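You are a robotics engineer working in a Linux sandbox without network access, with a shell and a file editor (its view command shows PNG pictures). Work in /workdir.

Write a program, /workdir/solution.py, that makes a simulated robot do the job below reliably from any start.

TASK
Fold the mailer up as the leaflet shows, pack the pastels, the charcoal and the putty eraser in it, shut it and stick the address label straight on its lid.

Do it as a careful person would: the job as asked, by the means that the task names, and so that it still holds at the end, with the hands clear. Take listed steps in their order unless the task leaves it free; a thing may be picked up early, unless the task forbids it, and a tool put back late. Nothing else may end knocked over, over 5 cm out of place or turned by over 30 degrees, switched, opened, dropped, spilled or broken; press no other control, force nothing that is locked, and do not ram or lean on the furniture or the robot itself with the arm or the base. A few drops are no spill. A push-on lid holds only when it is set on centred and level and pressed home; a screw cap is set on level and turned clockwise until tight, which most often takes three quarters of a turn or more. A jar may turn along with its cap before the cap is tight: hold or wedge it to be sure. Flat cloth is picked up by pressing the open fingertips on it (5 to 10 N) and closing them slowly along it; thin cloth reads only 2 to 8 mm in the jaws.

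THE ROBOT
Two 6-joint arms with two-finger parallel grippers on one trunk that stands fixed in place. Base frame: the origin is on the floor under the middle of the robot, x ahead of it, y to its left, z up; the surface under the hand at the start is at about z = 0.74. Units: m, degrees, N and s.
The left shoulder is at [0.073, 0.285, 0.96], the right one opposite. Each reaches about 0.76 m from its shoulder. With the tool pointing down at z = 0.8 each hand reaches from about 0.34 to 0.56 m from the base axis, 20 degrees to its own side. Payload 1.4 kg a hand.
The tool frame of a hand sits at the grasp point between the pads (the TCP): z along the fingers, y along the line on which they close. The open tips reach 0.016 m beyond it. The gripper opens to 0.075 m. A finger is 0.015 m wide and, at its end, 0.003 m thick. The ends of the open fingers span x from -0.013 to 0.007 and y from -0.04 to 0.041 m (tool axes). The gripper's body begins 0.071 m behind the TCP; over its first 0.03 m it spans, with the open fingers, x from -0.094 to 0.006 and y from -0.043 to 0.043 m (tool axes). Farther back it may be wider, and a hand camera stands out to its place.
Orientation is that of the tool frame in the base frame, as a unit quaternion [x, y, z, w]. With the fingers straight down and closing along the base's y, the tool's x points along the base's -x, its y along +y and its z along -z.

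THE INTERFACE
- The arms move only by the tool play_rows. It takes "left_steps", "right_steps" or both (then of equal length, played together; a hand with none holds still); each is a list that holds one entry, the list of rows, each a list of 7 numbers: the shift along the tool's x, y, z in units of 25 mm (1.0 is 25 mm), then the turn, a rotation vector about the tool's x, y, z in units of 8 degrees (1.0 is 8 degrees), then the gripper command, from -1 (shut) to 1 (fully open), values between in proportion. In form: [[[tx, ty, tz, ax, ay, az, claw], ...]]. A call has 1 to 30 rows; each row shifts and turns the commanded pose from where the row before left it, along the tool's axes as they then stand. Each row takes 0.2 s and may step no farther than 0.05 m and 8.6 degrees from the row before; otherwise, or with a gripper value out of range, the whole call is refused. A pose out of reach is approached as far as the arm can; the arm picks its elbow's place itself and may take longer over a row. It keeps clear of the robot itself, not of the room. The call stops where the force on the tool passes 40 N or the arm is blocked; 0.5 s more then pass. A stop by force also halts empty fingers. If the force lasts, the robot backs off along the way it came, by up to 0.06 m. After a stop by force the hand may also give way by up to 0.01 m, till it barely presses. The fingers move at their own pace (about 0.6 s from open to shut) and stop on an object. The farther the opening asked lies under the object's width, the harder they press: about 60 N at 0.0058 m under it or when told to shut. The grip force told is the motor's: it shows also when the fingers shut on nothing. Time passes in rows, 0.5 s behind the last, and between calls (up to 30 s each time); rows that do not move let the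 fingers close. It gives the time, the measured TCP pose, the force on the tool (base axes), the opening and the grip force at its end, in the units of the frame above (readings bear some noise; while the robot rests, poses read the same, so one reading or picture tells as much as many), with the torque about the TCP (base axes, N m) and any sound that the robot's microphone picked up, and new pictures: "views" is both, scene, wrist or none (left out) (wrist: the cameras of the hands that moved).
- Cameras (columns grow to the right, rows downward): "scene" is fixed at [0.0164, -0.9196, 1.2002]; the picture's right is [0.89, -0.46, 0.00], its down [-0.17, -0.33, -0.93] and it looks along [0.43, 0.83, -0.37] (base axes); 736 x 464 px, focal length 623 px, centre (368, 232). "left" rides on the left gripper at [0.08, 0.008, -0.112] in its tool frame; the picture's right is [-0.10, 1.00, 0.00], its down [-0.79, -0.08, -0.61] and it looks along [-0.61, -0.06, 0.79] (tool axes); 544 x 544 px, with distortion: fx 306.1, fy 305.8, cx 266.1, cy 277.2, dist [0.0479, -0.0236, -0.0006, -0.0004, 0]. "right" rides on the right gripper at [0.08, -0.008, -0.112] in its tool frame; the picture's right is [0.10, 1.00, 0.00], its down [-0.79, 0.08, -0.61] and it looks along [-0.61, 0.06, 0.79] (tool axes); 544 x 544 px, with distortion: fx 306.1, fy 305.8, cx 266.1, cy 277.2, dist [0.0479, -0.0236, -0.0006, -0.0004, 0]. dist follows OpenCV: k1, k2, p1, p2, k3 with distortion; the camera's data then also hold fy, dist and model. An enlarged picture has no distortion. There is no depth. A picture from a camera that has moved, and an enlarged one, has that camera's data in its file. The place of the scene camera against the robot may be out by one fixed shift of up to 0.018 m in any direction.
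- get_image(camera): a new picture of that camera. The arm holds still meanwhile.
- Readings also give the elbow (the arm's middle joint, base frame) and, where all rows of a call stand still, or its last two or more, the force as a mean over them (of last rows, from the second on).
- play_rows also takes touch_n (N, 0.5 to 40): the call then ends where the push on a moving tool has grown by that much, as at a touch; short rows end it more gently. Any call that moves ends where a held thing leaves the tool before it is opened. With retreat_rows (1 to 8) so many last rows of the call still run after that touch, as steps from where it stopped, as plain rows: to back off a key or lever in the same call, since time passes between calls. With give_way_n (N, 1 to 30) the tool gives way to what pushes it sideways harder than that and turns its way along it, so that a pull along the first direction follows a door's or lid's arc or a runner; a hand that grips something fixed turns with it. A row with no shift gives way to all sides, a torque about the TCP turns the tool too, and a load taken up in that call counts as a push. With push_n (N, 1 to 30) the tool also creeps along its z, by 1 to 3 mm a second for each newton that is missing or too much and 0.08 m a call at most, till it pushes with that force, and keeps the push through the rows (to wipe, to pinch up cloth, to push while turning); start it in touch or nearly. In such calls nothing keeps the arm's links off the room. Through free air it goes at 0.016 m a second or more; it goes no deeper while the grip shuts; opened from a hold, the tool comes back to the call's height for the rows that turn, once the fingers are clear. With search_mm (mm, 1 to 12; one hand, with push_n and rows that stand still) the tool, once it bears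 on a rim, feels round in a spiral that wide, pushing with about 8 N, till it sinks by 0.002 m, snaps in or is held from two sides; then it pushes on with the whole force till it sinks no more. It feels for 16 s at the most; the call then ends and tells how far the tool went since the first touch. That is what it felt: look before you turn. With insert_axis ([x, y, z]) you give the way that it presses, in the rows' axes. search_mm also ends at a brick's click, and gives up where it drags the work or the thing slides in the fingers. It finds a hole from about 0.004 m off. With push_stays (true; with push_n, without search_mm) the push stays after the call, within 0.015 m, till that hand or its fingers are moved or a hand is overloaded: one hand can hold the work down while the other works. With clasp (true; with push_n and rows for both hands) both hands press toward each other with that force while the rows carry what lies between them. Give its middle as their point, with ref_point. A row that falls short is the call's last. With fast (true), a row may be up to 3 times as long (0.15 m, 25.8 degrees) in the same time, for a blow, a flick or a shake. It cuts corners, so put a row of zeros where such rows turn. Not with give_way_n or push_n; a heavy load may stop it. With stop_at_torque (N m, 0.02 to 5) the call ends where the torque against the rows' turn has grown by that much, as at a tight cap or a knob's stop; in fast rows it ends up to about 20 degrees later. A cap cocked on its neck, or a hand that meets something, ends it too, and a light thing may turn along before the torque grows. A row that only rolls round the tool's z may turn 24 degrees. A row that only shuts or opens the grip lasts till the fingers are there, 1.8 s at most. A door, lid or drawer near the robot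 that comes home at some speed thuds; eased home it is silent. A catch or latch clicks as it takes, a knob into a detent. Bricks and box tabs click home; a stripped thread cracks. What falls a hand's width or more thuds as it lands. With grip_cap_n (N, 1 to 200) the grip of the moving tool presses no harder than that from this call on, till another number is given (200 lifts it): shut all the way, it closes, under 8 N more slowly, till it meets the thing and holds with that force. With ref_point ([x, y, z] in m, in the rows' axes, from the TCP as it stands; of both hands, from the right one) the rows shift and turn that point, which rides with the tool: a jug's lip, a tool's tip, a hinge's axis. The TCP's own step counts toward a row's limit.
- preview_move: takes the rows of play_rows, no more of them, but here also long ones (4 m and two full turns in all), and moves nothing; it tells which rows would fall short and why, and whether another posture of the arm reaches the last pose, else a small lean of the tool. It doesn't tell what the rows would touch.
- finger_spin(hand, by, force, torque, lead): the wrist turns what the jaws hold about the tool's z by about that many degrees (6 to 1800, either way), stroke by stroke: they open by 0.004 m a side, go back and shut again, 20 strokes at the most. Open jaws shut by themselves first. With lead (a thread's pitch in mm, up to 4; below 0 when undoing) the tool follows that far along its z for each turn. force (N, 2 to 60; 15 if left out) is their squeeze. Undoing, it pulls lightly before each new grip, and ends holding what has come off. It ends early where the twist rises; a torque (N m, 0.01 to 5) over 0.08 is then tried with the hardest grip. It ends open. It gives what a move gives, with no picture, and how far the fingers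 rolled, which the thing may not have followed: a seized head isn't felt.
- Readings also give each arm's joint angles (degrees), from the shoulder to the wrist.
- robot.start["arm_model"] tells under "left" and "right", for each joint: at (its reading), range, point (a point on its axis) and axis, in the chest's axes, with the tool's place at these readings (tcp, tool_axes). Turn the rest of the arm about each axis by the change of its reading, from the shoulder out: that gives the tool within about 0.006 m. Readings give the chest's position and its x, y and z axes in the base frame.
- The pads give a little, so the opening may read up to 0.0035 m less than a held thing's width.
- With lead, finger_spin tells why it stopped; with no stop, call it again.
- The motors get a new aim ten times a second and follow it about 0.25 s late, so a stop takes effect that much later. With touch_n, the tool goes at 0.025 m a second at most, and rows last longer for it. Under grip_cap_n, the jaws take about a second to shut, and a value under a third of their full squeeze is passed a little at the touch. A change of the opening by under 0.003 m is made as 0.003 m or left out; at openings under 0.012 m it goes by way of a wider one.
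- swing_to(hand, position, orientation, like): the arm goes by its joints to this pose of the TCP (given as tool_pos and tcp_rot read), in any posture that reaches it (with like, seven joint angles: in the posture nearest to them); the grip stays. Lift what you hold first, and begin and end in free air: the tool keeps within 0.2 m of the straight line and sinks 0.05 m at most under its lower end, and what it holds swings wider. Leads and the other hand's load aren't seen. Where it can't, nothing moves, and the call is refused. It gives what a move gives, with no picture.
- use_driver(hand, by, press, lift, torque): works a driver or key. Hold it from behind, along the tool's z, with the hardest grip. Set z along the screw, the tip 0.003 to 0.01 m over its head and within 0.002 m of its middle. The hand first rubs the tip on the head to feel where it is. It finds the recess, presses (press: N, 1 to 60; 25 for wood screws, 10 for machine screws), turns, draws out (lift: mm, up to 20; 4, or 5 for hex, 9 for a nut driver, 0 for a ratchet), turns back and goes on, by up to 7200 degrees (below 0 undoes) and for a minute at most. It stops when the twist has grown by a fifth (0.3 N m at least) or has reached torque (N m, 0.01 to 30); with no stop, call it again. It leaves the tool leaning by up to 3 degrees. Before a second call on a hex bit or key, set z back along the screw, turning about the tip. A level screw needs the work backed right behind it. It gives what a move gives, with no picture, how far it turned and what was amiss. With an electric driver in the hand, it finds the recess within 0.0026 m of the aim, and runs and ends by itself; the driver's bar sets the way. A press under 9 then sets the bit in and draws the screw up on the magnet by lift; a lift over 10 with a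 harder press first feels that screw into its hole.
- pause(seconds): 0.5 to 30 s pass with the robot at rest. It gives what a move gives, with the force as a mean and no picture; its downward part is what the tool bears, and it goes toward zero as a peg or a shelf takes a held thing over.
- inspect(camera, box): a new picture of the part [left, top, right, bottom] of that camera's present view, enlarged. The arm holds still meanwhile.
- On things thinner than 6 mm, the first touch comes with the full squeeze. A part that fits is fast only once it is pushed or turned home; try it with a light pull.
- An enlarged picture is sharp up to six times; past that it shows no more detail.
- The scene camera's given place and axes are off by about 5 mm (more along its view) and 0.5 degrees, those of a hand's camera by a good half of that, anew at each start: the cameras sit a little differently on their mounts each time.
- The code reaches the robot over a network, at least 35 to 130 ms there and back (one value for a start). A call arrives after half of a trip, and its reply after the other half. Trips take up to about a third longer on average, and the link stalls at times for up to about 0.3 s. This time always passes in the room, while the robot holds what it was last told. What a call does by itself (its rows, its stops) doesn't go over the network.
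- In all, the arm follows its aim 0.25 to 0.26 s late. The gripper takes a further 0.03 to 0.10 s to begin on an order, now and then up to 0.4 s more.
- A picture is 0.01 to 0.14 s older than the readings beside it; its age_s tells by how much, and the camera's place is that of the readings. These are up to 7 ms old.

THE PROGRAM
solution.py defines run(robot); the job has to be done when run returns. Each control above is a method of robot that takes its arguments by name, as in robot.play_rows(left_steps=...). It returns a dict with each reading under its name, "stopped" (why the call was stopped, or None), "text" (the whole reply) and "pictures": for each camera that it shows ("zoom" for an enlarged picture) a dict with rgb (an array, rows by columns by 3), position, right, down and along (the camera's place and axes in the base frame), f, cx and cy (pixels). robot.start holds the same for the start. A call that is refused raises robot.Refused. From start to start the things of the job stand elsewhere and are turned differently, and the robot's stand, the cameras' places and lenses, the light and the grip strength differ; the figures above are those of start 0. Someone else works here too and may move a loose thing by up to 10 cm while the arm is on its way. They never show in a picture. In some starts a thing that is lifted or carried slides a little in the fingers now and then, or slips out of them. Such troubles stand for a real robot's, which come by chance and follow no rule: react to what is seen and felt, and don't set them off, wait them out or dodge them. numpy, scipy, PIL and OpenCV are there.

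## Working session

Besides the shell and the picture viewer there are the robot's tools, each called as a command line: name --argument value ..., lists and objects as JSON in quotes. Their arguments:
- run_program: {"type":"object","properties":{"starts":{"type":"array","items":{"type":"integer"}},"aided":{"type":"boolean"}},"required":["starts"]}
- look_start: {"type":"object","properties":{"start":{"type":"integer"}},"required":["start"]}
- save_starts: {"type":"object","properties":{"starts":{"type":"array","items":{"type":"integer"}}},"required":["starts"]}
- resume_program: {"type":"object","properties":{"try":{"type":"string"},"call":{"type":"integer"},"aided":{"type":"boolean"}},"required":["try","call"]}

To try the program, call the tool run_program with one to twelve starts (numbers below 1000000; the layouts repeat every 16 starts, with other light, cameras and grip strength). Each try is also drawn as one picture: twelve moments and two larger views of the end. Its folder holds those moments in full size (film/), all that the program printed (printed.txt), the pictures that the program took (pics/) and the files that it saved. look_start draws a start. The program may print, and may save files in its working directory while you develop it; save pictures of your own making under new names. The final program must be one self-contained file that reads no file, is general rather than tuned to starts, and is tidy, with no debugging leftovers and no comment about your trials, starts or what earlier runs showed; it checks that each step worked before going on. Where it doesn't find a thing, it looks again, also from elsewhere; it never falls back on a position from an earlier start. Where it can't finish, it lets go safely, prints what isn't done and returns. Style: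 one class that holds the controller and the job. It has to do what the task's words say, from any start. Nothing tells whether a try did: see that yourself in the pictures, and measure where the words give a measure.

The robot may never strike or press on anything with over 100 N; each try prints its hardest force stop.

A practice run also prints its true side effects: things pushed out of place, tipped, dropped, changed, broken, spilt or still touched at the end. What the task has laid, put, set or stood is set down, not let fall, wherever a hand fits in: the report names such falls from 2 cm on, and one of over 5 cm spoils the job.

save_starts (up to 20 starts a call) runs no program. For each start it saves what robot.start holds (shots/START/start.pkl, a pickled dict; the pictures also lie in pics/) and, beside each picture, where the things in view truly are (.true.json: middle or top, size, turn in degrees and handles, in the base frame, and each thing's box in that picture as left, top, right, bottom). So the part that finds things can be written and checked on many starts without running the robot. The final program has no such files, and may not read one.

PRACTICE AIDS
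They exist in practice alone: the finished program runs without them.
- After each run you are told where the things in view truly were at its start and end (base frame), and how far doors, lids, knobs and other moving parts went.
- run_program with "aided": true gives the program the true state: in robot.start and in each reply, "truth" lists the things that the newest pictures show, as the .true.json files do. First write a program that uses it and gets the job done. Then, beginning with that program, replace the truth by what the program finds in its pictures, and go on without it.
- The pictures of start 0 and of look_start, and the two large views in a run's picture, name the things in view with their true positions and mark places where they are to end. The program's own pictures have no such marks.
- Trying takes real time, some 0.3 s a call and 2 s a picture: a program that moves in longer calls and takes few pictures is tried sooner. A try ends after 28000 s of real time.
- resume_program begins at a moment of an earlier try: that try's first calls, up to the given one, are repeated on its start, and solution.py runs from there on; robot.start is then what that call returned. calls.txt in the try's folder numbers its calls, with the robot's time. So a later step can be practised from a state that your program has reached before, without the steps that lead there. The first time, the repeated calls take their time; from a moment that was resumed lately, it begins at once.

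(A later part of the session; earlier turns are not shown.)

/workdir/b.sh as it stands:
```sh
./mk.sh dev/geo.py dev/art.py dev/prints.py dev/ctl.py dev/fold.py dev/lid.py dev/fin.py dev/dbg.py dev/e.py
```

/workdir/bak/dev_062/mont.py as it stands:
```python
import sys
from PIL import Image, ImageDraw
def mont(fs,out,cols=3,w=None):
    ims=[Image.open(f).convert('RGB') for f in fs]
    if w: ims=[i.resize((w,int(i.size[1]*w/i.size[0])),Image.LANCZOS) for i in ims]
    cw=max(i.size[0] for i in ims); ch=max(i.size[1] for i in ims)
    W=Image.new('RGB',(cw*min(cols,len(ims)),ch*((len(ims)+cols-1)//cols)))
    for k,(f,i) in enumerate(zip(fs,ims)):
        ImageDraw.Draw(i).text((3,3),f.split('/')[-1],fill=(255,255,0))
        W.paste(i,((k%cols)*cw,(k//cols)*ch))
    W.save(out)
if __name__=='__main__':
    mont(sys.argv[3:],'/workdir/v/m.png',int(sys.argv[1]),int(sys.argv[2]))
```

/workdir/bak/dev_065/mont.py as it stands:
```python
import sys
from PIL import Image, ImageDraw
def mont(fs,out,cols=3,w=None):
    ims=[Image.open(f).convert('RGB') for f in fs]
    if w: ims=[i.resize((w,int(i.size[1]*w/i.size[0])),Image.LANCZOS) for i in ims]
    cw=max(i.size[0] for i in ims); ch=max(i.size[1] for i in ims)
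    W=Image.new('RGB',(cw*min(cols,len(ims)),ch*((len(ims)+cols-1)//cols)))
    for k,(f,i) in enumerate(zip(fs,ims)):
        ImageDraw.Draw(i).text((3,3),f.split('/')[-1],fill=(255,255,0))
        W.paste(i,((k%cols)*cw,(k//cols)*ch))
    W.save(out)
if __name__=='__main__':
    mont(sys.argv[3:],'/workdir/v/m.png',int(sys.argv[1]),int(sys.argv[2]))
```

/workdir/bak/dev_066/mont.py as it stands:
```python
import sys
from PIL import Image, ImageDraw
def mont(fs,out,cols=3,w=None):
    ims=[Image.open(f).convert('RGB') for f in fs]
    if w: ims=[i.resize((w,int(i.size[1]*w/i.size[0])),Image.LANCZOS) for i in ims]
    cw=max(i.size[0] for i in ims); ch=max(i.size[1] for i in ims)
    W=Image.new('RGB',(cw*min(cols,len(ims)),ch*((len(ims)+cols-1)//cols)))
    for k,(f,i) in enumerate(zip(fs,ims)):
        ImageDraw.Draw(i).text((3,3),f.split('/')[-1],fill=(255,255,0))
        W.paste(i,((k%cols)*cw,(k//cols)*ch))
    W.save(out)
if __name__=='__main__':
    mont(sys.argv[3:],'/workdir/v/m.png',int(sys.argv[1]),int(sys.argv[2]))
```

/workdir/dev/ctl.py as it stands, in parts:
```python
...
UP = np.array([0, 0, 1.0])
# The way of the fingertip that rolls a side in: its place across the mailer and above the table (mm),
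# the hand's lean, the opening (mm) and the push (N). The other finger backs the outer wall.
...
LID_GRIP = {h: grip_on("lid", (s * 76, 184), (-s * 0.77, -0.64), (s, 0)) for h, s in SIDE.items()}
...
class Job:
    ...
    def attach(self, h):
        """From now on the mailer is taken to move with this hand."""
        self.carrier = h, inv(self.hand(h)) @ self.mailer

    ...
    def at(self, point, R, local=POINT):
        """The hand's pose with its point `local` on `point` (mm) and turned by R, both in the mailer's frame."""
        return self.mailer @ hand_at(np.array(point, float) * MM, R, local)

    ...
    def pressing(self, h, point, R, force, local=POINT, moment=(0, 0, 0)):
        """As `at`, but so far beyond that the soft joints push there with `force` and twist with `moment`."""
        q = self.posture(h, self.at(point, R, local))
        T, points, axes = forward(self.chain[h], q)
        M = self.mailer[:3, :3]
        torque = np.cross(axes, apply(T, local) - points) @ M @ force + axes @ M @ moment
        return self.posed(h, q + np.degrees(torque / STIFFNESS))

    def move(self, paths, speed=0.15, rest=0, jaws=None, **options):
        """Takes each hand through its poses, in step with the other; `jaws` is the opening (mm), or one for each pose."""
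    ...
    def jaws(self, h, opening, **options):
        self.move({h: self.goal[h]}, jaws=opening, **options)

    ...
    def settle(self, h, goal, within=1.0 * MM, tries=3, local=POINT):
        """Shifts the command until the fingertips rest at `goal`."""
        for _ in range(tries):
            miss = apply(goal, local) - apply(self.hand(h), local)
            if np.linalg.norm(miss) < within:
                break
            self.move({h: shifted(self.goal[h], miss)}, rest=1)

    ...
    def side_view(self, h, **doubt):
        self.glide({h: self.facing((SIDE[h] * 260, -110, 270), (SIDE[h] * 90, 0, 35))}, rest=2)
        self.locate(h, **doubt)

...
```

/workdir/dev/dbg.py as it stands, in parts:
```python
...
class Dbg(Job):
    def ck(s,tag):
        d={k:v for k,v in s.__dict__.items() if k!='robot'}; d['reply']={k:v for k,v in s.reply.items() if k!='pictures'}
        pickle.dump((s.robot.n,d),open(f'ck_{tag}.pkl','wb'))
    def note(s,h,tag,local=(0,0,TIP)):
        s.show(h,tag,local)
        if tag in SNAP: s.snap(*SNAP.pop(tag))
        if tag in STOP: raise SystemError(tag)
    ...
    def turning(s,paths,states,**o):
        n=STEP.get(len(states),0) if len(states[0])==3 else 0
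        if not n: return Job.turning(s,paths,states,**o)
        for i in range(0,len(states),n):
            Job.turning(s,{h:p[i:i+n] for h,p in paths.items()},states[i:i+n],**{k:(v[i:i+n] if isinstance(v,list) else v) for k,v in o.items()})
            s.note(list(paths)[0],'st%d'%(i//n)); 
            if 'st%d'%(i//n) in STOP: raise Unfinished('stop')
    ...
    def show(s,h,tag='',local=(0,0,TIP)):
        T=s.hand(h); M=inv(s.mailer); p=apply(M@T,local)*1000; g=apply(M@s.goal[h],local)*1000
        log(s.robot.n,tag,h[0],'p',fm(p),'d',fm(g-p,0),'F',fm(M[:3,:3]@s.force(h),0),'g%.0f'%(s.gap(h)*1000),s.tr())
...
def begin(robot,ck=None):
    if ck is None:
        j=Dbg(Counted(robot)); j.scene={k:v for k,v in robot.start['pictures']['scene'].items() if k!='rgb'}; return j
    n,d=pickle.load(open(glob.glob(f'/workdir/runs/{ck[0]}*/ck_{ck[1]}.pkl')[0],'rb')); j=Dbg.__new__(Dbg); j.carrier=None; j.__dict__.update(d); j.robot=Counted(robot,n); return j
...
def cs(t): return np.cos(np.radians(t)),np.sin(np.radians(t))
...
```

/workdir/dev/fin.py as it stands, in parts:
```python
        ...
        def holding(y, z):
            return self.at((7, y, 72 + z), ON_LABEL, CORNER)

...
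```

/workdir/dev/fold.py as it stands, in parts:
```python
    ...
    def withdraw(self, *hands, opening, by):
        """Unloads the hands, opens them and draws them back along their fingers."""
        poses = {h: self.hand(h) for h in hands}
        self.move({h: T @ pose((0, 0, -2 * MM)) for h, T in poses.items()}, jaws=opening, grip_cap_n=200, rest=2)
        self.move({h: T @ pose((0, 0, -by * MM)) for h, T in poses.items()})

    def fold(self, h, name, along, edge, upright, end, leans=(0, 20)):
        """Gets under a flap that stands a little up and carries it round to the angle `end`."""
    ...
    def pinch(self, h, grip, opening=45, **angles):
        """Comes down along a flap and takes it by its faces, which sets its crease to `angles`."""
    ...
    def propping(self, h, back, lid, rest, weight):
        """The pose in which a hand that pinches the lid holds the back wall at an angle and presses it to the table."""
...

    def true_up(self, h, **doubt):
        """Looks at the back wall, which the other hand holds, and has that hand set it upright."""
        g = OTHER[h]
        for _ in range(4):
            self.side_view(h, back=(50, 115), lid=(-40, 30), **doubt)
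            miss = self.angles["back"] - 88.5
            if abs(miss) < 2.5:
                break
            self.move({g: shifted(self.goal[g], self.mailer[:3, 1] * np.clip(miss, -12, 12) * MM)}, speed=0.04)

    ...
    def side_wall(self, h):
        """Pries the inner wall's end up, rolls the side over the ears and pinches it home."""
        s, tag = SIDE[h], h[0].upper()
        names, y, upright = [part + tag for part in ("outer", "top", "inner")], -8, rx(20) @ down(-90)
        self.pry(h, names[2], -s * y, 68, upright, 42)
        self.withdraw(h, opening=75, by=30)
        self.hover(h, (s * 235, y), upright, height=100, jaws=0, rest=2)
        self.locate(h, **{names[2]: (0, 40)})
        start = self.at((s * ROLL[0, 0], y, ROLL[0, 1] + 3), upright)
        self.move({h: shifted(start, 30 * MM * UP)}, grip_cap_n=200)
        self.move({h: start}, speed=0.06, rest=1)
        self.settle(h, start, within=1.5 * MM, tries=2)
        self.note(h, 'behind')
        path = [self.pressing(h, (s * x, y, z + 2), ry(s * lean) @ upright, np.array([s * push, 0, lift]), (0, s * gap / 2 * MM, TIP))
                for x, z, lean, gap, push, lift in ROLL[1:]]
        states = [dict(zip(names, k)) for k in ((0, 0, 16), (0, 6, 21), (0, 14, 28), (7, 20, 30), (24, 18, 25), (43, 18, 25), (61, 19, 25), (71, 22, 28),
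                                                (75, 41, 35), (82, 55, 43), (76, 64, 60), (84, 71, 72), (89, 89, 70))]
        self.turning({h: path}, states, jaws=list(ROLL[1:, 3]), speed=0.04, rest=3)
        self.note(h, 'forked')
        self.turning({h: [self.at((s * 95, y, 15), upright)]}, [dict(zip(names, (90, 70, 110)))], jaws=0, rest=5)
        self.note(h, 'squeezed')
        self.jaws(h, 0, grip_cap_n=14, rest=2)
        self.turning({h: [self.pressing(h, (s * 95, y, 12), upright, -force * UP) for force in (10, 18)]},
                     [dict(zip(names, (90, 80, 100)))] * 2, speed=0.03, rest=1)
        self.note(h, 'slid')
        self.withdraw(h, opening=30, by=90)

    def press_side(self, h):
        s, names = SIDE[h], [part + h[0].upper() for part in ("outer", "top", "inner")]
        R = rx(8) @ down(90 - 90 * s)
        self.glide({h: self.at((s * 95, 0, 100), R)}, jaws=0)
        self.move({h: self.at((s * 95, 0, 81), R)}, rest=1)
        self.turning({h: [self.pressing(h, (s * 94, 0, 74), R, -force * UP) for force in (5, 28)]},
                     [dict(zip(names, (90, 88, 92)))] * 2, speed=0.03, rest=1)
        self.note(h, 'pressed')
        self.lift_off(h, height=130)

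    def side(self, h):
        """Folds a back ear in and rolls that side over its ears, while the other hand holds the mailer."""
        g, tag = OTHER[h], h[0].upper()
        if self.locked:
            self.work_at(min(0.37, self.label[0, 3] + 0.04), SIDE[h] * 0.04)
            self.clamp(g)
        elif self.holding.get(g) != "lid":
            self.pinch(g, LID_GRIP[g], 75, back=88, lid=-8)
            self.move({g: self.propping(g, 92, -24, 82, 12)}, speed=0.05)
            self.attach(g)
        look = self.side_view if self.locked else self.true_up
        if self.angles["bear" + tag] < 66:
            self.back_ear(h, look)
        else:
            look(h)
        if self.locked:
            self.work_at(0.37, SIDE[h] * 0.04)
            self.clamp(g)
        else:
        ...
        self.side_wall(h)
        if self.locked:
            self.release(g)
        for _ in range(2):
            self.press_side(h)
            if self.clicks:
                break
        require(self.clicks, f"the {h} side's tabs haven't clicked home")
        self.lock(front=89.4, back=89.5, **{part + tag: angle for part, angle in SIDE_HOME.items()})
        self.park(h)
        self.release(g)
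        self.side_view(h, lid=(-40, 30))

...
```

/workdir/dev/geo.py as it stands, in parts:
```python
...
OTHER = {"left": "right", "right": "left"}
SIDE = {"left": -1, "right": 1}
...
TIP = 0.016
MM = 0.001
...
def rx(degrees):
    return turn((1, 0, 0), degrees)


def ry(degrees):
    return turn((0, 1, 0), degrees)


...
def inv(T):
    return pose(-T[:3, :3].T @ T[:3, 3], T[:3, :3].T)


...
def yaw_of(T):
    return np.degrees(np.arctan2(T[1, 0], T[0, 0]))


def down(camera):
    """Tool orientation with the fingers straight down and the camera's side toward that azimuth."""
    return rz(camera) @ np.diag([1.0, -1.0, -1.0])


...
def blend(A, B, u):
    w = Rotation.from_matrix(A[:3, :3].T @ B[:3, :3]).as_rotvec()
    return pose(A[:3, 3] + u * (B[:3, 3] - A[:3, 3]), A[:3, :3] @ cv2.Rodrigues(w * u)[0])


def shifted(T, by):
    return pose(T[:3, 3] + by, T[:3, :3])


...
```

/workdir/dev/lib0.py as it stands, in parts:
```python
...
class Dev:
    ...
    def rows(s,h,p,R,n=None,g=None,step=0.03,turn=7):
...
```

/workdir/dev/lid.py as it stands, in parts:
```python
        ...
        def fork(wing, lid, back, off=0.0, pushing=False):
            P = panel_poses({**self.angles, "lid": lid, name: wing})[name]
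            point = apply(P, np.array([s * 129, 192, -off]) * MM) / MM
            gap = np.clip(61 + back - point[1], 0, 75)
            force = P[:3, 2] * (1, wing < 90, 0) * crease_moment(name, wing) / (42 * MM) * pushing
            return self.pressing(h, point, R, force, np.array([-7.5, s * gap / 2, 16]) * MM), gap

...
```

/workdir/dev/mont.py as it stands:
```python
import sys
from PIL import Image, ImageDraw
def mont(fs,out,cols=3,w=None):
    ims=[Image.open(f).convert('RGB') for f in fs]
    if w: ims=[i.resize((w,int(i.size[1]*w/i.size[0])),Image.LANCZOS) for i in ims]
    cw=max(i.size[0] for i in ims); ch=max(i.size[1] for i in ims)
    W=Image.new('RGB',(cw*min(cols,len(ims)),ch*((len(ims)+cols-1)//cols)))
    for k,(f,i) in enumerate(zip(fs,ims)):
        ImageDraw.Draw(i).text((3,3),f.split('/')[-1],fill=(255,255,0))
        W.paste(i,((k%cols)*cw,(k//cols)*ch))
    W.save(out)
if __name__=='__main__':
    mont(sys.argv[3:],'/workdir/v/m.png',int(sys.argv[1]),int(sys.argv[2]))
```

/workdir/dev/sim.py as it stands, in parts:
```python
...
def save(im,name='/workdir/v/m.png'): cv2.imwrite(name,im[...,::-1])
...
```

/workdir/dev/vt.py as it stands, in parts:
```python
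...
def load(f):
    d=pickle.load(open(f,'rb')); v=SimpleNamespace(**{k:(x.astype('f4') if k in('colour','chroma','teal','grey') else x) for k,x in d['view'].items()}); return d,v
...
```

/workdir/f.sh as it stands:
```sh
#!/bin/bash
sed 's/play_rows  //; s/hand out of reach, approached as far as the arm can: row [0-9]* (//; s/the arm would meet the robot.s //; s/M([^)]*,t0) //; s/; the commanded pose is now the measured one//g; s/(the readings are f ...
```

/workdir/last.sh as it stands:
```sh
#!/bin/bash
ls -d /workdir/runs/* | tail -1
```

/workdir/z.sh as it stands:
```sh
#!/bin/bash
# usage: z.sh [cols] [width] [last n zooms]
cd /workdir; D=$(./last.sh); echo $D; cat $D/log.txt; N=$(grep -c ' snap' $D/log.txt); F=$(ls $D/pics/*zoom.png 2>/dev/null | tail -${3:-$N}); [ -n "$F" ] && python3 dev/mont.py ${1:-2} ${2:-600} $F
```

```bash
cd /workdir && ./z.sh 2 520 | ./f.sh 130
```

```text
/workdir/runs/069_start2
231 eased r p 91.4,-8.7,14.8 d 3,1,0 F -1,-0,0 g18 topR=51
232 leant r p 90.2,29.0,26.2 d 3,7,4 F -1,0,0 g18 innerR=125 topR=44
232 leant r p 91.9,-32.0,88.4 d 1,5,2 F -1,0,0 g18 
233 shut r p 93.6,29.6,25.9 d 2,-1,-1 F -2,2,-1 g10 innerR=123 topR=54
CK 233
234 f5 r p 93.8,-34.6,80.5 d 3,-6,-6 F 1,-4,15 g9 innerR=118 topR=61
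235 f12 r p 94.1,-35.0,80.1 d 5,-11,-9 F -2,-7,25 g9 
236 f20 r p 94.2,-36.4,77.4 d 8,-17,-11 F 0,-6,26 g9 
237 f28 r p 95.3,-37.6,76.2 d 10,-24,-14 F -2,-6,26 g8 
238 cap20 r p 95.3,-37.6,76.2 d 10,-24,-14 F -1,-5,26 g8 
239 cap5 r p 95.3,-37.6,76.2 d 10,-24,-14 F -2,-5,26 g9 
```

```bash
cd /workdir
python3 - <<'E'
s=open('dev/ctl.py').read()
a=s.index('# The way of the fingertip that rolls'); b=s.index('SIDE_HOME')
s=s[:a]+'''# The way of the fingertip that rolls a side in: its place across the mailer and above the table (mm), the hand's
# lean, the opening (mm), the push (N) and the three creases' angles. The other finger backs the outer wall.
ROLL = np.array([
    (251, 5, 0, 0, 0, 0, 0, 0, 15), (244, 5, 3, 0, -2.5, 0, 0, 0, 16), (235, 18, 12, 0, -3, 1, 0, 1, 22),
    (220, 33, 24, 0, -3, 1, 0, 6, 34), (202, 47, 32, 0, -2.5, 1, 2, 12, 48), (183, 66, 35, 0, -2, 1, 14, 12, 49),
    (161, 85, 35, 0, -2.5, 1, 36, 12, 48), (134, 92, 35, 0, -2.5, 0, 58, 8, 42), (110, 91, 35, 0, -2.5, -1, 78, 5, 35),
    (96, 90, 35, 26, -3, -1, 89, 4, 30), (89, 87, 35, 26, -5, -6, 90, 12, 42), (83, 79, 30, 24, -3, -8, 90, 45, 45),
    (83, 66, 18, 20, -1, -8, 90, 88, 47), (82, 48, 6, 19, 0, -6, 90, 90, 72), (82, 16, 0, 19, 0, -2, 90, 90, 80)], float)
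'''+s[b:]
open('dev/ctl.py','w').write(s)
s=open('dev/fold.py').read()
a=s.index('        start = self.at((s * ROLL[0, 0]'); b=s.index('    def press_side')
s=s[:a]+'''        start = self.at((s * ROLL[0, 0], y, ROLL[0, 1] + 1), upright)
        self.move({h: shifted(start, 30 * MM * UP)}, grip_cap_n=200)
        self.move({h: start}, speed=0.06, rest=1)
        self.settle(h, start, within=1.5 * MM, tries=2)
        self.note(h, 'behind')
        self.roll(h, ROLL[1:])

    def roll(self, h, way):
        s, y, upright = SIDE[h], -8, rx(20) @ down(-90)
        names = [part + h[0].upper() for part in ("outer", "top", "inner")]
        path = [self.pressing(h, (s * x, y, z), ry(s * lean) @ upright, np.array([s * push, 0, lift]), (0, s * gap / 2 * MM, TIP))
                for x, z, lean, gap, push, lift in way[:, :6]]
        self.turning({h: path}, [dict(zip(names, k)) for k in way[:, 6:]], jaws=list(way[:, 3]), speed=0.04, rest=3)
        self.note(h, 'forked')
        self.turning({h: [self.at((s * 95, y, 15), upright)]}, [dict(zip(names, (90, 70, 110)))], jaws=0, rest=5)
        self.note(h, 'squeezed')
        self.jaws(h, 0, grip_cap_n=14, rest=2)
        self.turning({h: [self.pressing(h, (s * 95, y, 12), upright, -force * UP) for force in (10, 18)]},
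                     [dict(zip(names, (90, 80, 100)))] * 2, speed=0.03, rest=1)
        self.note(h, 'slid')
        self.withdraw(h, opening=30, by=90)

'''+s[b:]
s=s.replace('''        elif self.holding.get(g) != "lid":
            self.pinch(g, LID_GRIP[g], 75, back=88, lid=-8)
            self.move({g: self.propping(g, 92, -24, 82, 12)}, speed=0.05)
            self.attach(g)
''','''        else:
            self.prop(g)
''')
s=s.replace('''    def true_up(self''','''    def prop(self, h):
        """Holds the mailer by its lid, with the back wall upright, and slides it to its working place."""
        if self.holding.get(h) != "lid":
            self.pinch(h, LID_GRIP[h], 75, back=88, lid=-8)
            self.move({h: self.propping(h, 92, -24, 82, 12)}, speed=0.05)
            self.attach(h)
        for _ in range(3):
            self.side_view(OTHER[h], back=(50, 115), lid=(-40, 30))
            miss = self.home @ inv(self.mailer)
            if abs(yaw_of(miss)) < 2.5 and np.linalg.norm((self.home - self.mailer)[:2, 3]) < 8 * MM:
                break
            goal = miss @ self.goal[h]
            self.move({h: [blend(self.goal[h], goal, 1.8), goal]}, speed=0.04, rest=1)
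            self.note(h, 'rehomed')

    def true_up(self''')
open('dev/fold.py','w').write(s)
s=open('dev/dbg.py').read()
s=s.replace("        s.show(h,tag,local)\n","        s.show(h,tag,local); s.ck('c%d'%s.robot.n)\n")
s=s.replace("s.note(list(paths)[0],'st%d'%(i//n)); ","h=list(paths)[0]; s.note(h,'st%d'%(i//n),(0,SIDE[h]*s.gap(h)/2,TIP))")
s+='''def resume(robot,*ck):
    j=begin(robot,ck); j.robot.truth=robot.start.get('truth',[]); return j
'''
open('dev/dbg.py','w').write(s)
E
cat > dev/e.py <<'E'
def exp(robot):
    j=resume(robot,'066_start2','6')
    STEP[14]=1
    j.side('right')
E
./b.sh
```

```text
built
```

resume_program --try "066_start2" --call 182 --aided true

```text
start 2: the program ran to its end; ended at 580 s after 54 calls; force stops 1, the hardest at 58 N; side effects: kit mailer lid is still touched; kit mailer left dust is still touched; kit mailer right side is still touched; kit mailer right roll is still touched; kit mailer right inner is still touched; picture: runs/070_start2/film.png
truly, at the start (base frame, m): mailer middle [0.336, -0.048, 0.741], turned -62.0 degrees; pastels middle [0.386, -0.415, 0.757], turned -84.0 degrees; mailer inside top [0.34, -0.046, 0.743], turned -62.0 degrees; charcoal middle [0.311, -0.418, 0.756], turned -90.0 degrees; putty eraser middle [0.248, -0.431, 0.756], turned -79.0 degrees; label middle [0.348, 0.28, 0.815], turned -90.0 degrees; mailer front wall middle [0.253, -0.093, 0.741], turned to 0.0 degrees (shut 90.0, open 0.0); mailer left front ear middle [0.197, 0.015, 0.741], turned to -0.0 degrees (shut 90.0, open 0.0); mailer left outer wall middle [0.273, 0.07, 0.741], turned to -0.0 degrees (shut 90.0, open 0.0); mailer left wall top middle [0.254, 0.104, 0.741], turned to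 0.0 degrees (shut 90.0, open 0.0); mailer back wall middle [0.42, -0.003, 0.741], turned to -0.0 degrees (shut 90.0, open 0.0); mailer left back ear middle [0.361, 0.103, 0.741], turned to 0.0 degrees (shut 90.0, open 0.0); mailer left inner wall middle [0.236, 0.138, 0.741], turned to 0.0 degrees (shut 90.0, open 0.0); mailer right front ear middle [0.312, -0.199, 0.741], turned to -0.0 degrees (shut 90.0, open 0.0); mailer right outer wall middle [0.4, -0.166, 0.741], turned to -0.0 degrees (shut 90.0, open 0.0); picking board middle [0.321, -0.418, 0.744], turned -87.0 degrees
truly, at the end (base frame, m): mailer middle [0.36, -0.068, 0.741], turned -88.0 degrees; pastels middle [0.386, -0.415, 0.757], turned -84.0 degrees; mailer inside top [0.364, -0.068, 0.743], turned -88.0 degrees; charcoal middle [0.311, -0.418, 0.756], turned -90.0 degrees; putty eraser middle [0.248, -0.431, 0.756], turned -79.0 degrees; label middle [0.348, 0.28, 0.815], turned -90.0 degrees; mailer left lid wing middle [0.441, 0.048, 0.865], turned to 1.1 degrees (shut 90.0, open 0.0); mailer right wall top middle [0.363, -0.164, 0.816], turned to 16.6 degrees (shut 90.0, open 0.0); mailer right inner wall middle [0.362, -0.128, 0.816], turned to 76.7 degrees (shut 90.0, open 0.0); mailer right front ear middle [0.327, -0.158, 0.777], turned to 103.5 degrees (shut 90.0, open 0.0); mailer right outer wall middle [0.363, -0.166, 0.777], turned to 90.8 degrees (shut 90.0, open 0.0); mailer right back ear middle [0.397, -0.154, 0.776], turned to 107.8 degrees (shut 90.0, open 0.0); mailer lid middle [0.444, -0.066, 0.865], turned to -24.6 degrees (shut 90.0, open 0.0); mailer left back ear middle [0.419, 0.055, 0.776], turned to -5.9 degrees (shut 90.0, open 0.0); mailer right lid wing middle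 [0.448, -0.179, 0.864], turned to -1.2 degrees (shut 90.0, open 0.0); mailer front wall middle [0.299, -0.07, 0.777], turned to 86.1 degrees (shut 90.0, open 0.0)
truly, parts that move: mailer front wall turns from 90 (shut) to 0 (open) degrees: 0 at the start, 0 to 88.9 on the way, 86.1 at the end; mailer left front ear turns from 90 (shut) to 0 (open) degrees: -0 at the start, -0 to 90.1 on the way, 90 at the end; mailer left outer wall turns from 90 (shut) to 0 (open) degrees: -0 at the start, -0 to 0.6 on the way, 0.5 at the end; mailer left wall top turns from 90 (shut) to 0 (open) degrees: 0 at the start, 0 to 0.1 on the way, 0.1 at the end; mailer back wall turns from 90 (shut) to 0 (open) degrees: -0 at the start, -0 to 91.6 on the way, 89.7 at the end; mailer left back ear turns from 90 (shut) to 0 (open) degrees: 0 at the start, -6 to 0 on the way, -5.9 at the end; mailer left inner wall turns from 90 (shut) to 0 (open) degrees: 0 at the start, 0 to 0 on the way, -0 at the end; mailer right front ear turns from 90 (shut) to 0 (open) degrees: -0 at the start, -0 to 109.2 on the way, 103.5 at the end
```

```bash
cd /workdir && ./z.sh 2 520 | cut -c1-130
```

```text
/workdir/runs/070_start2
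184 SEE r 0.84/348 mv 5.5,-2.9,0.3 err 7,7,-1 back=87 lid=-19(-21) bearL=0(-6)
185 rehomed l p -85.2,82.8,120.5 d -13,-8,-20 F 2,3,7 g2 M(0.363,-0.071,0.742,-89.0,t0) back=90 lid=-24 wingR=-1
187 SEE r 0.85/364 mv -0.9,3.4,0.8 err 5,6,-0 back=89 lid=-22(-24) bearL=0(-6)
189 SEE r 0.89/354 mv 1.1,0.3,-0.0 err 7,6,-1 back=90 lid=-24 bearR=-5 bearL=0(-6)
191 behind r p 135.1,84.4,42.4 d -3,3,-3 F -1,-1,2 g0 M(0.363,-0.071,0.742,-88.0,t0) bearR=-6 outerR=-0 wingL=0
192 miss -10 r p 67.6,39.8,49.3 d -2,9,2 F 2,-5,2 g0 M(0.361,-0.068,0.742,-89.0,t0) back=92 bearR=151 lid=-26 wingL=1
193 bent r p 68.0,41.7,49.4 d -3,7,2 F 1,-5,2 g0 bearR=152
195 let go r p 140.3,12.3,84.2 d -3,-1,1 F -1,-1,-3 g0 bearR=91
198 SEE r 0.85/382 mv -0.9,-1.2,-0.0 err 6,4,-1 back=92 lid=-27 bearR=91 bearL=0(-6)
201 SEE r 0.85/378 mv -0.5,-2.9,-0.2 err 6,4,-1 back=90 lid=-25 bearR=91 bearL=0(-6)
206 SEE r 0.95/126 mv 2.6,4.0,0.5 err 9,7,-1 bearL=0(-6)
211 down r p 248.8,-17.6,-6.7 d 16,-15,-2 F -4,-2,29 g74 M(0.361,-0.069,0.742,-88.0,t0) back=90 lid=-24
212 pinned r p 175.8,-15.8,-5.2 d 17,-16,-9 F -4,-3,29 g72 wingL=1
214 pried r p 172.3,-13.8,-1.9 d -26,-15,-18 F 3,1,26 g65 M(0.361,-0.069,0.741,-88.0,t0) bearR=110 innerR=40
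215 held r p 199.4,-7.8,22.2 d -23,-15,-22 F 3,2,25 g64 bearR=108
219 SEE r 0.96/195 mv -0.5,-2.5,0.3 err 8,4,-1 lid=-29(-24) innerR=15 bearL=0(-6)
223 behind r p 252.0,-6.5,5.9 d -3,4,-0 F 1,-3,2 g0 M(0.361,-0.069,0.742,-88.0,t0) innerR=16 topR=-1
224 st0 r p 245.7,-7.5,4.7 d -9,-0,0 F 2,2,-1 g0 M(0.36,-0.068,0.742,-89.0,t0) 
225 st1 r p 238.5,-7.5,17.5 d -13,0,3 F 2,0,-1 g0 innerR=24 topR=2
226 st2 r p 226.4,-7.1,33.1 d -15,-1,4 F 4,-3,4 g0 M(0.36,-0.068,0.741,-88.0,t0) innerR=35 topR=6
227 st3 r p 201.1,-6.8,49.7 d -6,-1,1 F -0,-2,2 g0 M(0.36,-0.068,0.742,-88.0,t0) bearR=91 innerR=49 outerR=3 topR=12
228 st4 r p 186.5,-7.2,63.8 d -8,-1,6 F 3,1,-3 g0 outerR=15
229 st5 r p 161.0,-7.2,85.3 d -6,-1,4 F 3,2,-2 g0 innerR=53 outerR=31 topR=13
230 st6 r p 131.3,-13.1,92.3 d -2,4,3 F 2,-1,-1 g0 innerR=40 outerR=59 topR=7
231 st7 r p 105.8,-14.0,93.2 d 1,5,-1 F 2,1,1 g0 M(0.36,-0.068,0.741,-88.0,t0) outerR=76
232 st8 r p 91.4,-12.6,94.2 d 1,3,-2 F 2,-2,5 g26 innerR=45 outerR=83 topR=8
233 st9 r p 84.5,-12.5,90.7 d 3,-1,-7 F 1,0,6 g26 innerR=50 outerR=86 topR=10
234 st10 r p 77.7,-12.5,83.5 d 10,-2,-12 F 4,-5,15 g23 bearR=98 front=86 innerR=61 outerR=90 topR=13
235 st11 r p 78.3,-16.0,72.6 d 12,-1,-14 F 9,-6,34 g20 bearR=114 innerR=76 topR=16
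   # 236 play_rows stopped in row 2 (right hand): the force on the tool passed its limit at 58 N (the readings are from after the 
EXC Unfinished('stopped in row 2 (right hand): the force on the tool passed its limit at 58 N (the readings are from after the sto
```

```bash
cd /workdir && python3 - <<'E'
s=open('dev/ctl.py').read()
a=s.index('    (161, 85, 35'); b=s.index('SIDE_HOME')
s=s[:a]+'''    (163, 76, 35, 0, -2.5, 0, 36, 10, 45), (141, 79, 35, 0, -2.5, -1, 58, 4, 32), (113, 88, 35, 20, -2.5, 0, 78, 3, 28),
    (95, 90, 35, 42, -3, -1, 90, 3, 28), (88, 87, 35, 42, -7.5, -3, 90, 12, 45), (80, 83, 35, 40, -6.5, -5, 90, 30, 47),
    (73, 74, 30, 37, -4, -6, 90, 55, 47), (69, 58, 20, 35, -1.5, -6, 90, 80, 48), (68, 45, 8, 34, 0, -4, 90, 90, 52),
    (69, 16, 0, 32, 0, 0, 90, 90, 72)], float)
'''+s[b:]
open('dev/ctl.py','w').write(s)
E
cat > dev/e.py <<'E'
def exp(robot):
    j=resume(robot,'070_start2','c223')
    STEP[15]=1
    j.roll('right',ROLL[1:])
    j.press_side('right')
E
./b.sh
```

```text
built
```

resume_program --try "070_start2" --call 223 --aided true

```text
start 2: the program ran to its end; ended at 579 s after 13 calls; force stops 1, the hardest at 53 N; side effects: kit mailer lid is still touched; kit mailer left dust is still touched; kit mailer right inner is still touched; picture: runs/071_start2/film.png
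truly, at the start (base frame, m): mailer middle [0.336, -0.048, 0.741], turned -62.0 degrees; pastels middle [0.386, -0.415, 0.757], turned -84.0 degrees; mailer inside top [0.34, -0.046, 0.743], turned -62.0 degrees; charcoal middle [0.311, -0.418, 0.756], turned -90.0 degrees; putty eraser middle [0.248, -0.431, 0.756], turned -79.0 degrees; label middle [0.348, 0.28, 0.815], turned -90.0 degrees; mailer front wall middle [0.253, -0.093, 0.741], turned to 0.0 degrees (shut 90.0, open 0.0); mailer left front ear middle [0.197, 0.015, 0.741], turned to -0.0 degrees (shut 90.0, open 0.0); mailer left outer wall middle [0.273, 0.07, 0.741], turned to -0.0 degrees (shut 90.0, open 0.0); mailer left wall top middle [0.254, 0.104, 0.741], turned to 0.0 degrees (shut 90.0, open 0.0); mailer back wall middle [0.42, -0.003, 0.741], turned to -0.0 degrees (shut 90.0, open 0.0); mailer left back ear middle [0.361, 0.103, 0.741], turned to 0.0 degrees (shut 90.0, open 0.0); mailer left inner wall middle [0.236, 0.138, 0.741], turned to 0.0 degrees (shut 90.0, open 0.0); mailer right front ear middle [0.312, -0.199, 0.741], turned to -0.0 degrees (shut 90.0, open 0.0); mailer right outer wall middle [0.4, -0.166, 0.741], turned to -0.0 degrees (shut 90.0, open 0.0); picking board middle [0.321, -0.418, 0.744], turned -87.0 degrees
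truly, at the end (base frame, m): mailer middle [0.363, -0.06, 0.741], turned -90.0 degrees; pastels middle [0.386, -0.415, 0.757], turned -84.0 degrees; mailer inside top [0.367, -0.06, 0.743], turned -90.0 degrees; charcoal middle [0.311, -0.418, 0.756], turned -90.0 degrees; putty eraser middle [0.248, -0.431, 0.756], turned -79.0 degrees; label middle [0.348, 0.28, 0.815], turned -90.0 degrees; mailer left lid wing middle [0.442, 0.054, 0.865], turned to 3.4 degrees (shut 90.0, open 0.0); mailer right inner wall middle [0.364, -0.168, 0.807], turned to -18.8 degrees (shut 90.0, open 0.0); mailer right wall top middle [0.364, -0.203, 0.793], turned to 129.8 degrees (shut 90.0, open 0.0); mailer right outer wall middle [0.364, -0.183, 0.767], turned to 46.4 degrees (shut 90.0, open 0.0); mailer right front ear middle [0.328, -0.149, 0.777], turned to 103.4 degrees (shut 90.0, open 0.0); mailer right back ear middle [0.395, -0.154, 0.775], turned to 91.4 degrees (shut 90.0, open 0.0); mailer lid middle [0.445, -0.059, 0.864], turned to -26.9 degrees (shut 90.0, open 0.0); mailer left back ear middle [0.423, 0.062, 0.776], turned to -5.9 degrees (shut 90.0, open 0.0); mailer right lid wing middle [0.446, -0.173, 0.864], turned to -1.2 degrees (shut 90.0, open 0.0); mailer tuck flap middle [0.482, -0.059, 0.945], turned to 0.1 degrees (shut 90.0, open 0.0)
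truly, parts that move: mailer front wall turns from 90 (shut) to 0 (open) degrees: 0 at the start, 0 to 88.9 on the way, 88.9 at the end; mailer left front ear turns from 90 (shut) to 0 (open) degrees: -0 at the start, -0 to 90.1 on the way, 90 at the end; mailer left outer wall turns from 90 (shut) to 0 (open) degrees: -0 at the start, -0 to 0.6 on the way, 0.6 at the end; mailer left wall top turns from 90 (shut) to 0 (open) degrees: 0 at the start, 0 to 0 on the way, 0 at the end; mailer back wall turns from 90 (shut) to 0 (open) degrees: -0 at the start, -0 to 91.6 on the way, 89.7 at the end; mailer left back ear turns from 90 (shut) to 0 (open) degrees: 0 at the start, -6 to 0 on the way, -5.9 at the end; mailer left inner wall turns from 90 (shut) to 0 (open) degrees: 0 at the start, 0 to 0 on the way, -0 at the end; mailer right front ear turns from 90 (shut) to 0 (open) degrees: -0 at the start, -0 to 109.2 on the way, 103.4 at the end
```

```bash
cd /workdir && ./z.sh 2 520 | cut -c1-130 | tail -n +6
```

```text
228 st4 r p 186.7,-7.1,64.4 d -9,-1,5 F 4,2,-1 g0 innerR=48 outerR=15
229 st5 r p 164.2,-8.2,75.3 d -6,-0,4 F 3,3,-1 g0 M(0.36,-0.068,0.742,-89.0,t0) innerR=63 outerR=23 topR=14
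230 st6 r p 141.2,-10.7,77.9 d -3,2,3 F 4,3,-1 g0 innerR=82 outerR=28 wingL=1
231 st7 r p 111.9,-10.4,89.9 d -3,2,1 F 2,3,-1 g20 M(0.359,-0.068,0.742,-89.0,t0) outerR=50 topR=11
232 st8 r p 101.0,-9.8,90.3 d -8,1,2 F 12,-4,16 g42 M(0.361,-0.065,0.741,-89.0,t0) lid=-26 outerR=51 topR=22
233 st9 r p 93.6,-9.8,87.3 d -13,-2,5 F 12,-3,14 g42 innerR=25 outerR=50 topR=90
234 st10 r p 90.2,-10.6,81.5 d -12,-3,1 F 18,-5,24 g39 M(0.362,-0.063,0.741,-89.0,t0) bearR=92 innerR=-30 outerR=53 topR=136 wingL
235 st11 r p 94.3,-11.9,67.3 d -17,-2,3 F 17,-4,28 g37 M(0.362,-0.061,0.741,-90.0,t0) bearR=88 innerR=-38 outerR=47 topR=146
   # 236 play_rows stopped in row 2 (right hand): the force on the tool passed its limit at 53 N (the readings are from after the 
EXC Unfinished('stopped in row 2 (right hand): the force on the tool passed its limit at 53 N (the readings are from after the sto
```

```bash
cd /workdir
cat > dev/r4.py <<'E'
"2D roll model"
import mujoco,numpy as np
def prism(pts): return ' '.join(f'{x/1000} {y} {z/1000}' for x,z in pts for y in(-.007,.007))
XML=f'''<mujoco><option timestep="0.002" cone="elliptic" impratio="10" integrator="implicitfast"/>
<default><geom solref="0.008 1" condim="3" friction="0.1" contype="0" conaffinity="0"/></default>
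<asset>{"".join(f'<mesh name="{n}{k}" vertex="{prism([(s*x,z) for x,z in p])}"/>' for n,s in(("i",-1),("o",1)) for k,p in enumerate(([(0,0),(2,0),(6,29),(0,29)],[(0,29),(6,29),(26,78),(0,87)])))}</asset>
<worldbody><geom type="plane" size="1 1 1" contype="1" conaffinity="1" friction=".5"/>
<geom type="box" pos=".095 0 .0365" size=".0015 .05 .0333" contype="1" conaffinity="1" friction=".4"/>
<body pos=".0983 0 .0016"><joint axis="0 -1 0" range="-2 90" damping=".003" armature="2e-5" solreflimit=".005 1"/><geom type="box" pos=".0355 0 0" size=".0355 .05 .0015" mass=".004" contype="2"/>
<body pos=".071 0 0"><joint axis="0 -1 0" damping=".003" armature="2e-5"/><geom type="box" pos=".00335 0 0" size=".00335 .05 .0015" mass=".001" contype="3"/>
<body pos=".0067 0 0"><joint axis="0 -1 0" damping=".003" armature="2e-5"/><geom type="box" pos=".034 0 0" size=".034 .05 .0015" mass=".004" contype="3"/></body></body></body>
<body gravcomp="1"><joint type="slide" axis="1 0 0" damping="30" frictionloss=".6"/><joint type="slide" axis="0 0 1" damping="60" frictionloss="1"/><joint axis="0 1 0" damping="2" armature=".01"/><inertial pos="0 0 0" mass=".3" diaginertia=".001 .001 .001"/>
<body gravcomp="1"><joint type="slide" axis="-1 0 0" damping="200" armature=".3"/><geom type="mesh" mesh="i0" conaffinity="2"/><geom type="mesh" mesh="i1" conaffinity="2"/></body>
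<body gravcomp="1"><joint type="slide" axis="1 0 0" damping="200" armature=".3"/><geom type="mesh" mesh="o0" conaffinity="2"/><geom type="mesh" mesh="o1" conaffinity="2"/></body></body>
</worldbody></mujoco>'''
m=mujoco.MjModel.from_xml_string(XML); D=np.pi/180
def sim(rows,mu=1.0,My=(1.07,1,1),M0=0.12,off=(0,0),hard=0.0,start=(0,0,15),mx=(0,0,35),back=None,KX=300,KZ=1300):
    d=mujoco.MjData(m); My=np.array(My)*M0; mx=np.maximum(np.array(mx,float),12.0); rows=np.array(rows,float)
    m.geom_friction[[5,7],0]=mu; m.geom_friction[[6,8],0]=mu if back is None else back; m.jnt_stiffness[3:]=KX,KZ,60,2e4,2e4
    def cmd(r): return np.array([(r[0]+off[0]+r[3]/2*np.cos(r[2]*D))/1000+r[4]/KX,(r[1]+off[1]-r[3]/2*np.sin(r[2]*D))/1000+r[5]/KZ,r[2]*D,r[3]/2000,r[3]/2000])
    d.qpos[:3]=np.array(start)*D; d.qpos[3:]=cmd(rows[0]); out=[]; rest=np.array(start,float)
    for a,b in zip(rows,rows[1:]):
        n=int(max(np.hypot(*(b-a)[:2]),10)/40/0.008); A,B=cmd(a),cmd(b); F=0
        for i in range(n+15):
            th=d.qpos[:3]/D; mx=np.maximum(mx,th); rest=np.minimum(0.63*(mx-12),th+5)
            m.jnt_stiffness[:3]=My*(1+hard*(mx-12)/100)/(0.37*mx+7.56)/D; m.qpos_spring[:3]=rest*D
            m.qpos_spring[3:]=A+(B-A)*min(1,(i+1)/n); mujoco.mj_step(m,d,4)
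        out.append([*d.qpos[:3]/D,(d.qpos[3]-B[0])*KX,(d.qpos[4]-B[1])*KZ])
    return np.array(out)
HEAD=[(251,5,0,0,0,0),(244,5,3,0,-2.5,0),(235,18,12,0,-3,1),(220,33,24,0,-3,1),(202,47,32,0,-2.5,1)]
P68=HEAD+[(182,68,35,0,-2,1),(157,92,30,0,-2.5,1),(127,107,25,0,-2.5,1),(102,108,25,20,-2.5,-1),(80,96,25,66,-1.5,-4),(62,79,25,58,-1,-5),(56,60,14,49,0,-5),(64,42,4,38,0,-4),(69,16,0,32,0,0)]
P70=HEAD+[(183,66,35,0,-2,1),(161,85,35,0,-2.5,1),(134,92,35,0,-2.5,0),(110,91,35,0,-2.5,-1),(96,90,35,26,-3,-1),(89,87,35,26,-5,-6),(83,79,30,24,-3,-8),(83,66,18,20,-1,-8)]
P71=HEAD+[(183,66,35,0,-2,1),(163,76,35,0,-2.5,0),(141,79,35,0,-2.5,-1),(113,88,35,20,-2.5,0),(95,90,35,42,-3,-1),(88,87,35,42,-7.5,-3)]
def show(o): return ' '.join('%.0f/%.0f/%.0f'%tuple(k[:3]) for k in o)
if __name__=='__main__':
    import time; t=time.time()
    for n,P,tr in(('68',P68,'2/12/48 14/12/49 36/12/50 56/10/47 68/10/49 73/13/67 78/13/92 88/13/110 88/10/130 90/20/137  | s13 3/12/46 . 39/12/45 . 72/9/41 . 90/40/53 . 87/72/69 89/87/74'),('70',P70,'3/12/49 15/12/49 31/13/53 59/7/40 76/7/40 83/8/45 86/10/50 90/13/61 90/16/76'),('71',P71,'3/12/49 15/12/48 23/14/63 28/14/82 50/11/82 51/22/82 50/90/25')):
        print(n,'  ',tr)
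        for mu in(0.3,0.6,1.0):
            for My in((1.07,1,1),(1.07,1.12,1)): print(mu,My[1],show(sim(P,mu,My,off=(0,-2))[3:]))
    print(time.time()-t)
E
python3 dev/r4.py
```

```text
68    2/12/48 14/12/49 36/12/50 56/10/47 68/10/49 73/13/67 78/13/92 88/13/110 88/10/130 90/20/137  | s13 3/12/46 . 39/12/45 . 72/9/41 . 90/40/53 . 87/72/69 89/87/74
0.3 1 11/11/33 28/9/29 51/5/21 69/5/21 83/5/22 90/16/32 90/59/31 83/80/39 87/88/52 90/105/52
0.3 1.12 11/10/33 28/8/29 51/4/21 70/4/21 83/5/22 90/13/34 90/57/33 83/81/38 87/82/60 90/80/79
0.6 1 11/11/33 26/9/29 50/6/23 70/4/21 82/6/23 90/16/32 90/60/30 90/86/31 89/103/35 90/106/51
0.6 1.12 11/10/33 26/9/30 50/5/23 70/4/21 82/5/23 90/13/34 90/55/35 90/81/37 88/95/44 90/102/55
1.0 1 5/11/39 16/17/41 35/20/40 56/18/37 69/20/39 75/41/39 81/61/39 86/82/38 89/101/39 90/107/50
1.0 1.12 5/11/42 16/11/46 36/11/47 57/10/45 70/11/47 77/11/68 86/11/88 90/14/108 88/13/128 90/14/142
70    3/12/49 15/12/49 31/13/53 59/7/40 76/7/40 83/8/45 86/10/50 90/13/61 90/16/76
0.3 1 11/11/33 26/9/30 47/5/21 65/4/20 81/3/18 90/6/21 90/16/28 90/58/27 89/100/29
0.3 1.12 11/10/33 26/8/29 48/4/21 65/3/20 81/3/18 90/5/21 90/12/30 90/46/27 88/97/31
0.6 1 11/11/33 23/10/30 46/6/23 64/4/21 81/3/18 90/6/21 90/21/29 90/60/27 89/99/28
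0.6 1.12 11/10/33 24/9/31 46/5/23 64/4/20 81/3/18 90/5/21 90/15/31 90/55/29 89/97/30
1.0 1 5/11/39 14/18/41 28/26/41 39/41/40 50/52/40 45/68/38 49/81/37 49/84/34 48/86/32
1.0 1.12 5/11/42 15/11/47 29/11/54 41/11/69 53/11/80 44/11/100 48/11/109 48/11/109 48/12/110
71    3/12/49 15/12/48 23/14/63 28/14/82 50/11/82 51/22/82 50/90/25
0.3 1 11/11/33 26/9/30 45/4/20 60/2/17 80/2/17 90/5/20 90/27/29
0.3 1.12 11/10/33 26/8/29 45/4/20 60/2/17 81/2/17 90/5/21 91/20/30
0.6 1 11/11/33 23/10/30 43/5/21 59/3/17 80/2/17 90/5/20 91/23/27
0.6 1.12 11/10/33 24/9/31 43/4/21 59/2/17 80/2/17 90/5/20 91/18/29
1.0 1 5/11/39 14/18/41 19/39/40 25/56/40 45/58/39 44/67/35 48/86/31
1.0 1.12 5/11/42 15/11/47 21/11/66 28/11/84 48/11/85 43/11/96 47/12/109
0.9880204200744629
```

```bash
cd /workdir && cat > dev/r5.py <<'E'
import sys,time; sys.path.insert(0,'dev')
from r4 import *
from multiprocessing import Pool
def cases(n,seed):
    r=np.random.default_rng(seed)
    return [dict(mu=r.choice([0.4,0.7,0.85,1.0,1.15,1.3]),My=(r.uniform(1,1.25),r.uniform(0.98,1.22),1),M0=r.uniform(.08,.17),off=(r.uniform(-6,6),r.uniform(-4,3)),hard=r.uniform(-.03,.15),start=(0,0,r.uniform(13,17)),back=r.choice([0.2,1.0]),KX=r.uniform(230,400)) for _ in range(n)]
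def cost1(P,c):
    o=sim(P,**c); ou,t,i=o[-1,:3]
    return min(max(0,85-t)/15,4)+min(max(0,t-108)/10,3)+min(max(0,150-t-i)/10,4)+min(max(0,85-ou)/10,3)+min(max(0,np.abs(o[1:,4]).max()-13)/8,3)+min(max(0,np.abs(o[:,3]).max()-6)/3,2)
P0=np.array(HEAD[:3]+[(220,35,24,0,-3,1),(202,53,32,0,-2.5,1),(182,72,35,0,-2,1),(158,91,35,0,-2.5,1),(130,100,30,0,-2.5,0),(102,100,28,20,-2.5,-1),(72,96,28,60,-3,-3),(54,76,24,58,-2,-4),(52,56,14,54,-1,-4),(61,38,4,41,0,-3),(69,16,0,32,0,0)],float)
S=np.zeros_like(P0); S[3:-1,:2]=3; S[9:-1,3]=3
def cost(a):
    P,seed=a; P=P.copy(); P[:,3]=np.clip(P[:,3],0,73); return np.mean([cost1(P,c) for c in cases(16,seed)])+0.0001*(np.diff(P[2:,:2],3,axis=0)**2).mean()
if __name__=='__main__':
    print([np.mean([cost((np.array(P,float),s)) for s in range(4)]) for P in (P68,P0)])
    P=P0; r=np.random.default_rng(0); t=time.time(); it=0
    with Pool(2) as pool:
        while time.time()-t<420:
            it+=1; E=r.normal(size=(10,)+P.shape)*S; E=np.concatenate([E,-E]); c=np.array(pool.map(cost,[(P+e,it+10) for e in E])); k=np.argsort(c)[:6]
            P=P+E[k].mean(0)*(1 if time.time()-t<280 else .4); P[:,3]=np.clip(P[:,3],0,73)
    P=np.round(P*2)/2; P[:,:4]=np.round(P[:,:4]); print(it,P.tolist()); np.save('dev/roll.npy',P)
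    C=cases(200,999); cs=np.array([cost1(P,c) for c in C]); print(cs.mean(),(cs>1).mean())
    for mu in(0.5,0.85,1.0,1.3): print(mu,show(sim(P,mu,(1.07,1.12,1),off=(0,-2))[1:]))
E
python3 dev/r5.py
```

```text
[np.float64(1.493067246195426), np.float64(4.052776524022046)]
36 [[251.0, 5.0, 0.0, 0.0, 0.0, 0.0], [244.0, 5.0, 3.0, 0.0, -2.5, 0.0], [235.0, 18.0, 12.0, 0.0, -3.0, 1.0], [222.0, 39.0, 24.0, 0.0, -3.0, 1.0], [198.0, 30.0, 32.0, 0.0, -2.5, 1.0], [184.0, 62.0, 35.0, 0.0, -2.0, 1.0], [161.0, 88.0, 35.0, 0.0, -2.5, 1.0], [133.0, 100.0, 30.0, 0.0, -2.5, 0.0], [108.0, 104.0, 28.0, 20.0, -2.5, -1.0], [66.0, 92.0, 28.0, 59.0, -3.0, -3.0], [54.0, 76.0, 24.0, 62.0, -2.0, -4.0], [58.0, 57.0, 14.0, 58.0, -1.0, -4.0], [61.0, 42.0, 4.0, 47.0, 0.0, -3.0], [69.0, 16.0, 0.0, 32.0, 0.0, 0.0]]
0.6106146338964975 0.205
0.5 -0/4/23 6/8/29 8/11/37 27/7/29 49/4/22 64/5/24 79/5/24 90/30/35 90/59/36 90/81/36 87/87/49 90/86/72
0.85 -0/4/23 4/8/30 -0/10/47 19/8/40 40/7/38 55/9/41 71/9/42 90/23/46 90/50/46 90/74/46 88/90/47 90/98/60
1.0 -0/4/23 4/8/30 -0/10/47 18/8/41 39/8/39 55/9/42 70/9/43 90/22/48 90/49/47 90/74/47 88/90/48 90/101/56
1.3 -0/4/23 4/8/30 -0/10/45 18/9/41 39/8/40 55/9/43 70/9/43 90/21/49 90/49/47 90/74/47 90/92/47 89/104/53
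```

```bash
cd /workdir && cat > dev/r6.py <<'E'
import sys; sys.path.insert(0,'dev')
from r5 import *
def ev(P,n=160,shown=5):
    P=np.array(P,float); C=cases(n,999); O=[sim(P,**c) for c in C]
    off=[o[-1,1]+o[-1,2]<110 for o in O]; hp=[o[-1,1]<75 and not f for o,f in zip(O,off)]; rv=[o[-1,1]>115 and not f for o,f in zip(O,off)]; fz=[np.abs(o[1:,4]).max()>22 and not f for o,f in zip(O,off)]
    print('off',sum(off),'hairpin',sum(hp),'reverse',sum(rv),'force',sum(fz),'fx %.1f'%np.percentile([np.abs(o[:,3]).max() for o in O],90))
    for c,o,b in [(c,o,b) for c,o,*b in zip(C,O,off,hp,rv,fz) if any(b)][:shown]:
        print('  mu',c['mu'],np.round(c['My'][:2],2),np.round(c['off']),'M0 %.2f'%c['M0'],show(o[1:]),np.abs(o[1:,4]).argmax())
if __name__=='__main__':
    ev(np.load('dev/roll.npy'),shown=8)
E
python3 dev/r6.py
```

```text
off 0 hairpin 37 reverse 0 force 0 fx 6.1
  mu 0.4 [1.2  1.11] [ 3. -3.] M0 0.08 -0/4/22 7/7/28 -0/10/47 20/8/39 40/7/37 57/7/38 73/7/37 90/25/45 90/51/47 82/65/59 86/65/75 88/68/93 8
  mu 1.3 [1.03 1.17] [ 5. -2.] M0 0.12 1/3/20 6/6/27 -0/9/36 11/10/47 30/10/47 44/11/54 59/11/59 84/10/71 90/11/88 90/11/114 90/10/132 90/17/143 11
  mu 0.4 [1.19 1.13] [2. 0.] M0 0.15 1/3/21 7/7/27 4/11/38 21/9/33 44/6/27 60/6/27 76/6/27 90/21/36 90/53/37 82/74/45 85/72/63 88/74/85 8
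  mu 0.7 [1.18 1.14] [-4.  2.] M0 0.09 -0/4/24 3/10/35 -0/10/54 22/8/45 45/6/40 61/7/41 75/6/40 90/16/52 90/38/53 90/59/54 85/68/65 90/65/92 10
  mu 0.4 [1.1  1.21] [-2.  1.] M0 0.13 -0/4/23 8/7/29 2/10/46 23/6/36 45/5/34 61/6/35 76/5/34 90/13/51 90/13/81 80/12/109 85/12/121 90/13/142 8
  mu 1.3 [1.18 1.2 ] [ 4. -1.] M0 0.10 0/3/22 5/7/29 -0/10/43 17/8/41 37/8/40 51/10/45 65/10/47 90/11/60 90/13/84 90/21/103 87/20/122 90/21/138 9
  mu 0.4 [1.06 1.21] [-3.  1.] M0 0.10 -0/4/24 9/8/30 19/8/30 32/6/26 52/4/20 68/4/21 82/4/21 90/29/38 90/33/61 84/33/86 85/32/103 90/31/125 8
  mu 0.85 [1.11 1.18] [-4. -2.] M0 0.12 -0/4/23 3/9/33 -0/9/52 19/8/46 41/7/42 58/8/44 74/7/43 90/20/51 90/44/52 90/63/56 86/68/68 90/62/96 9
```

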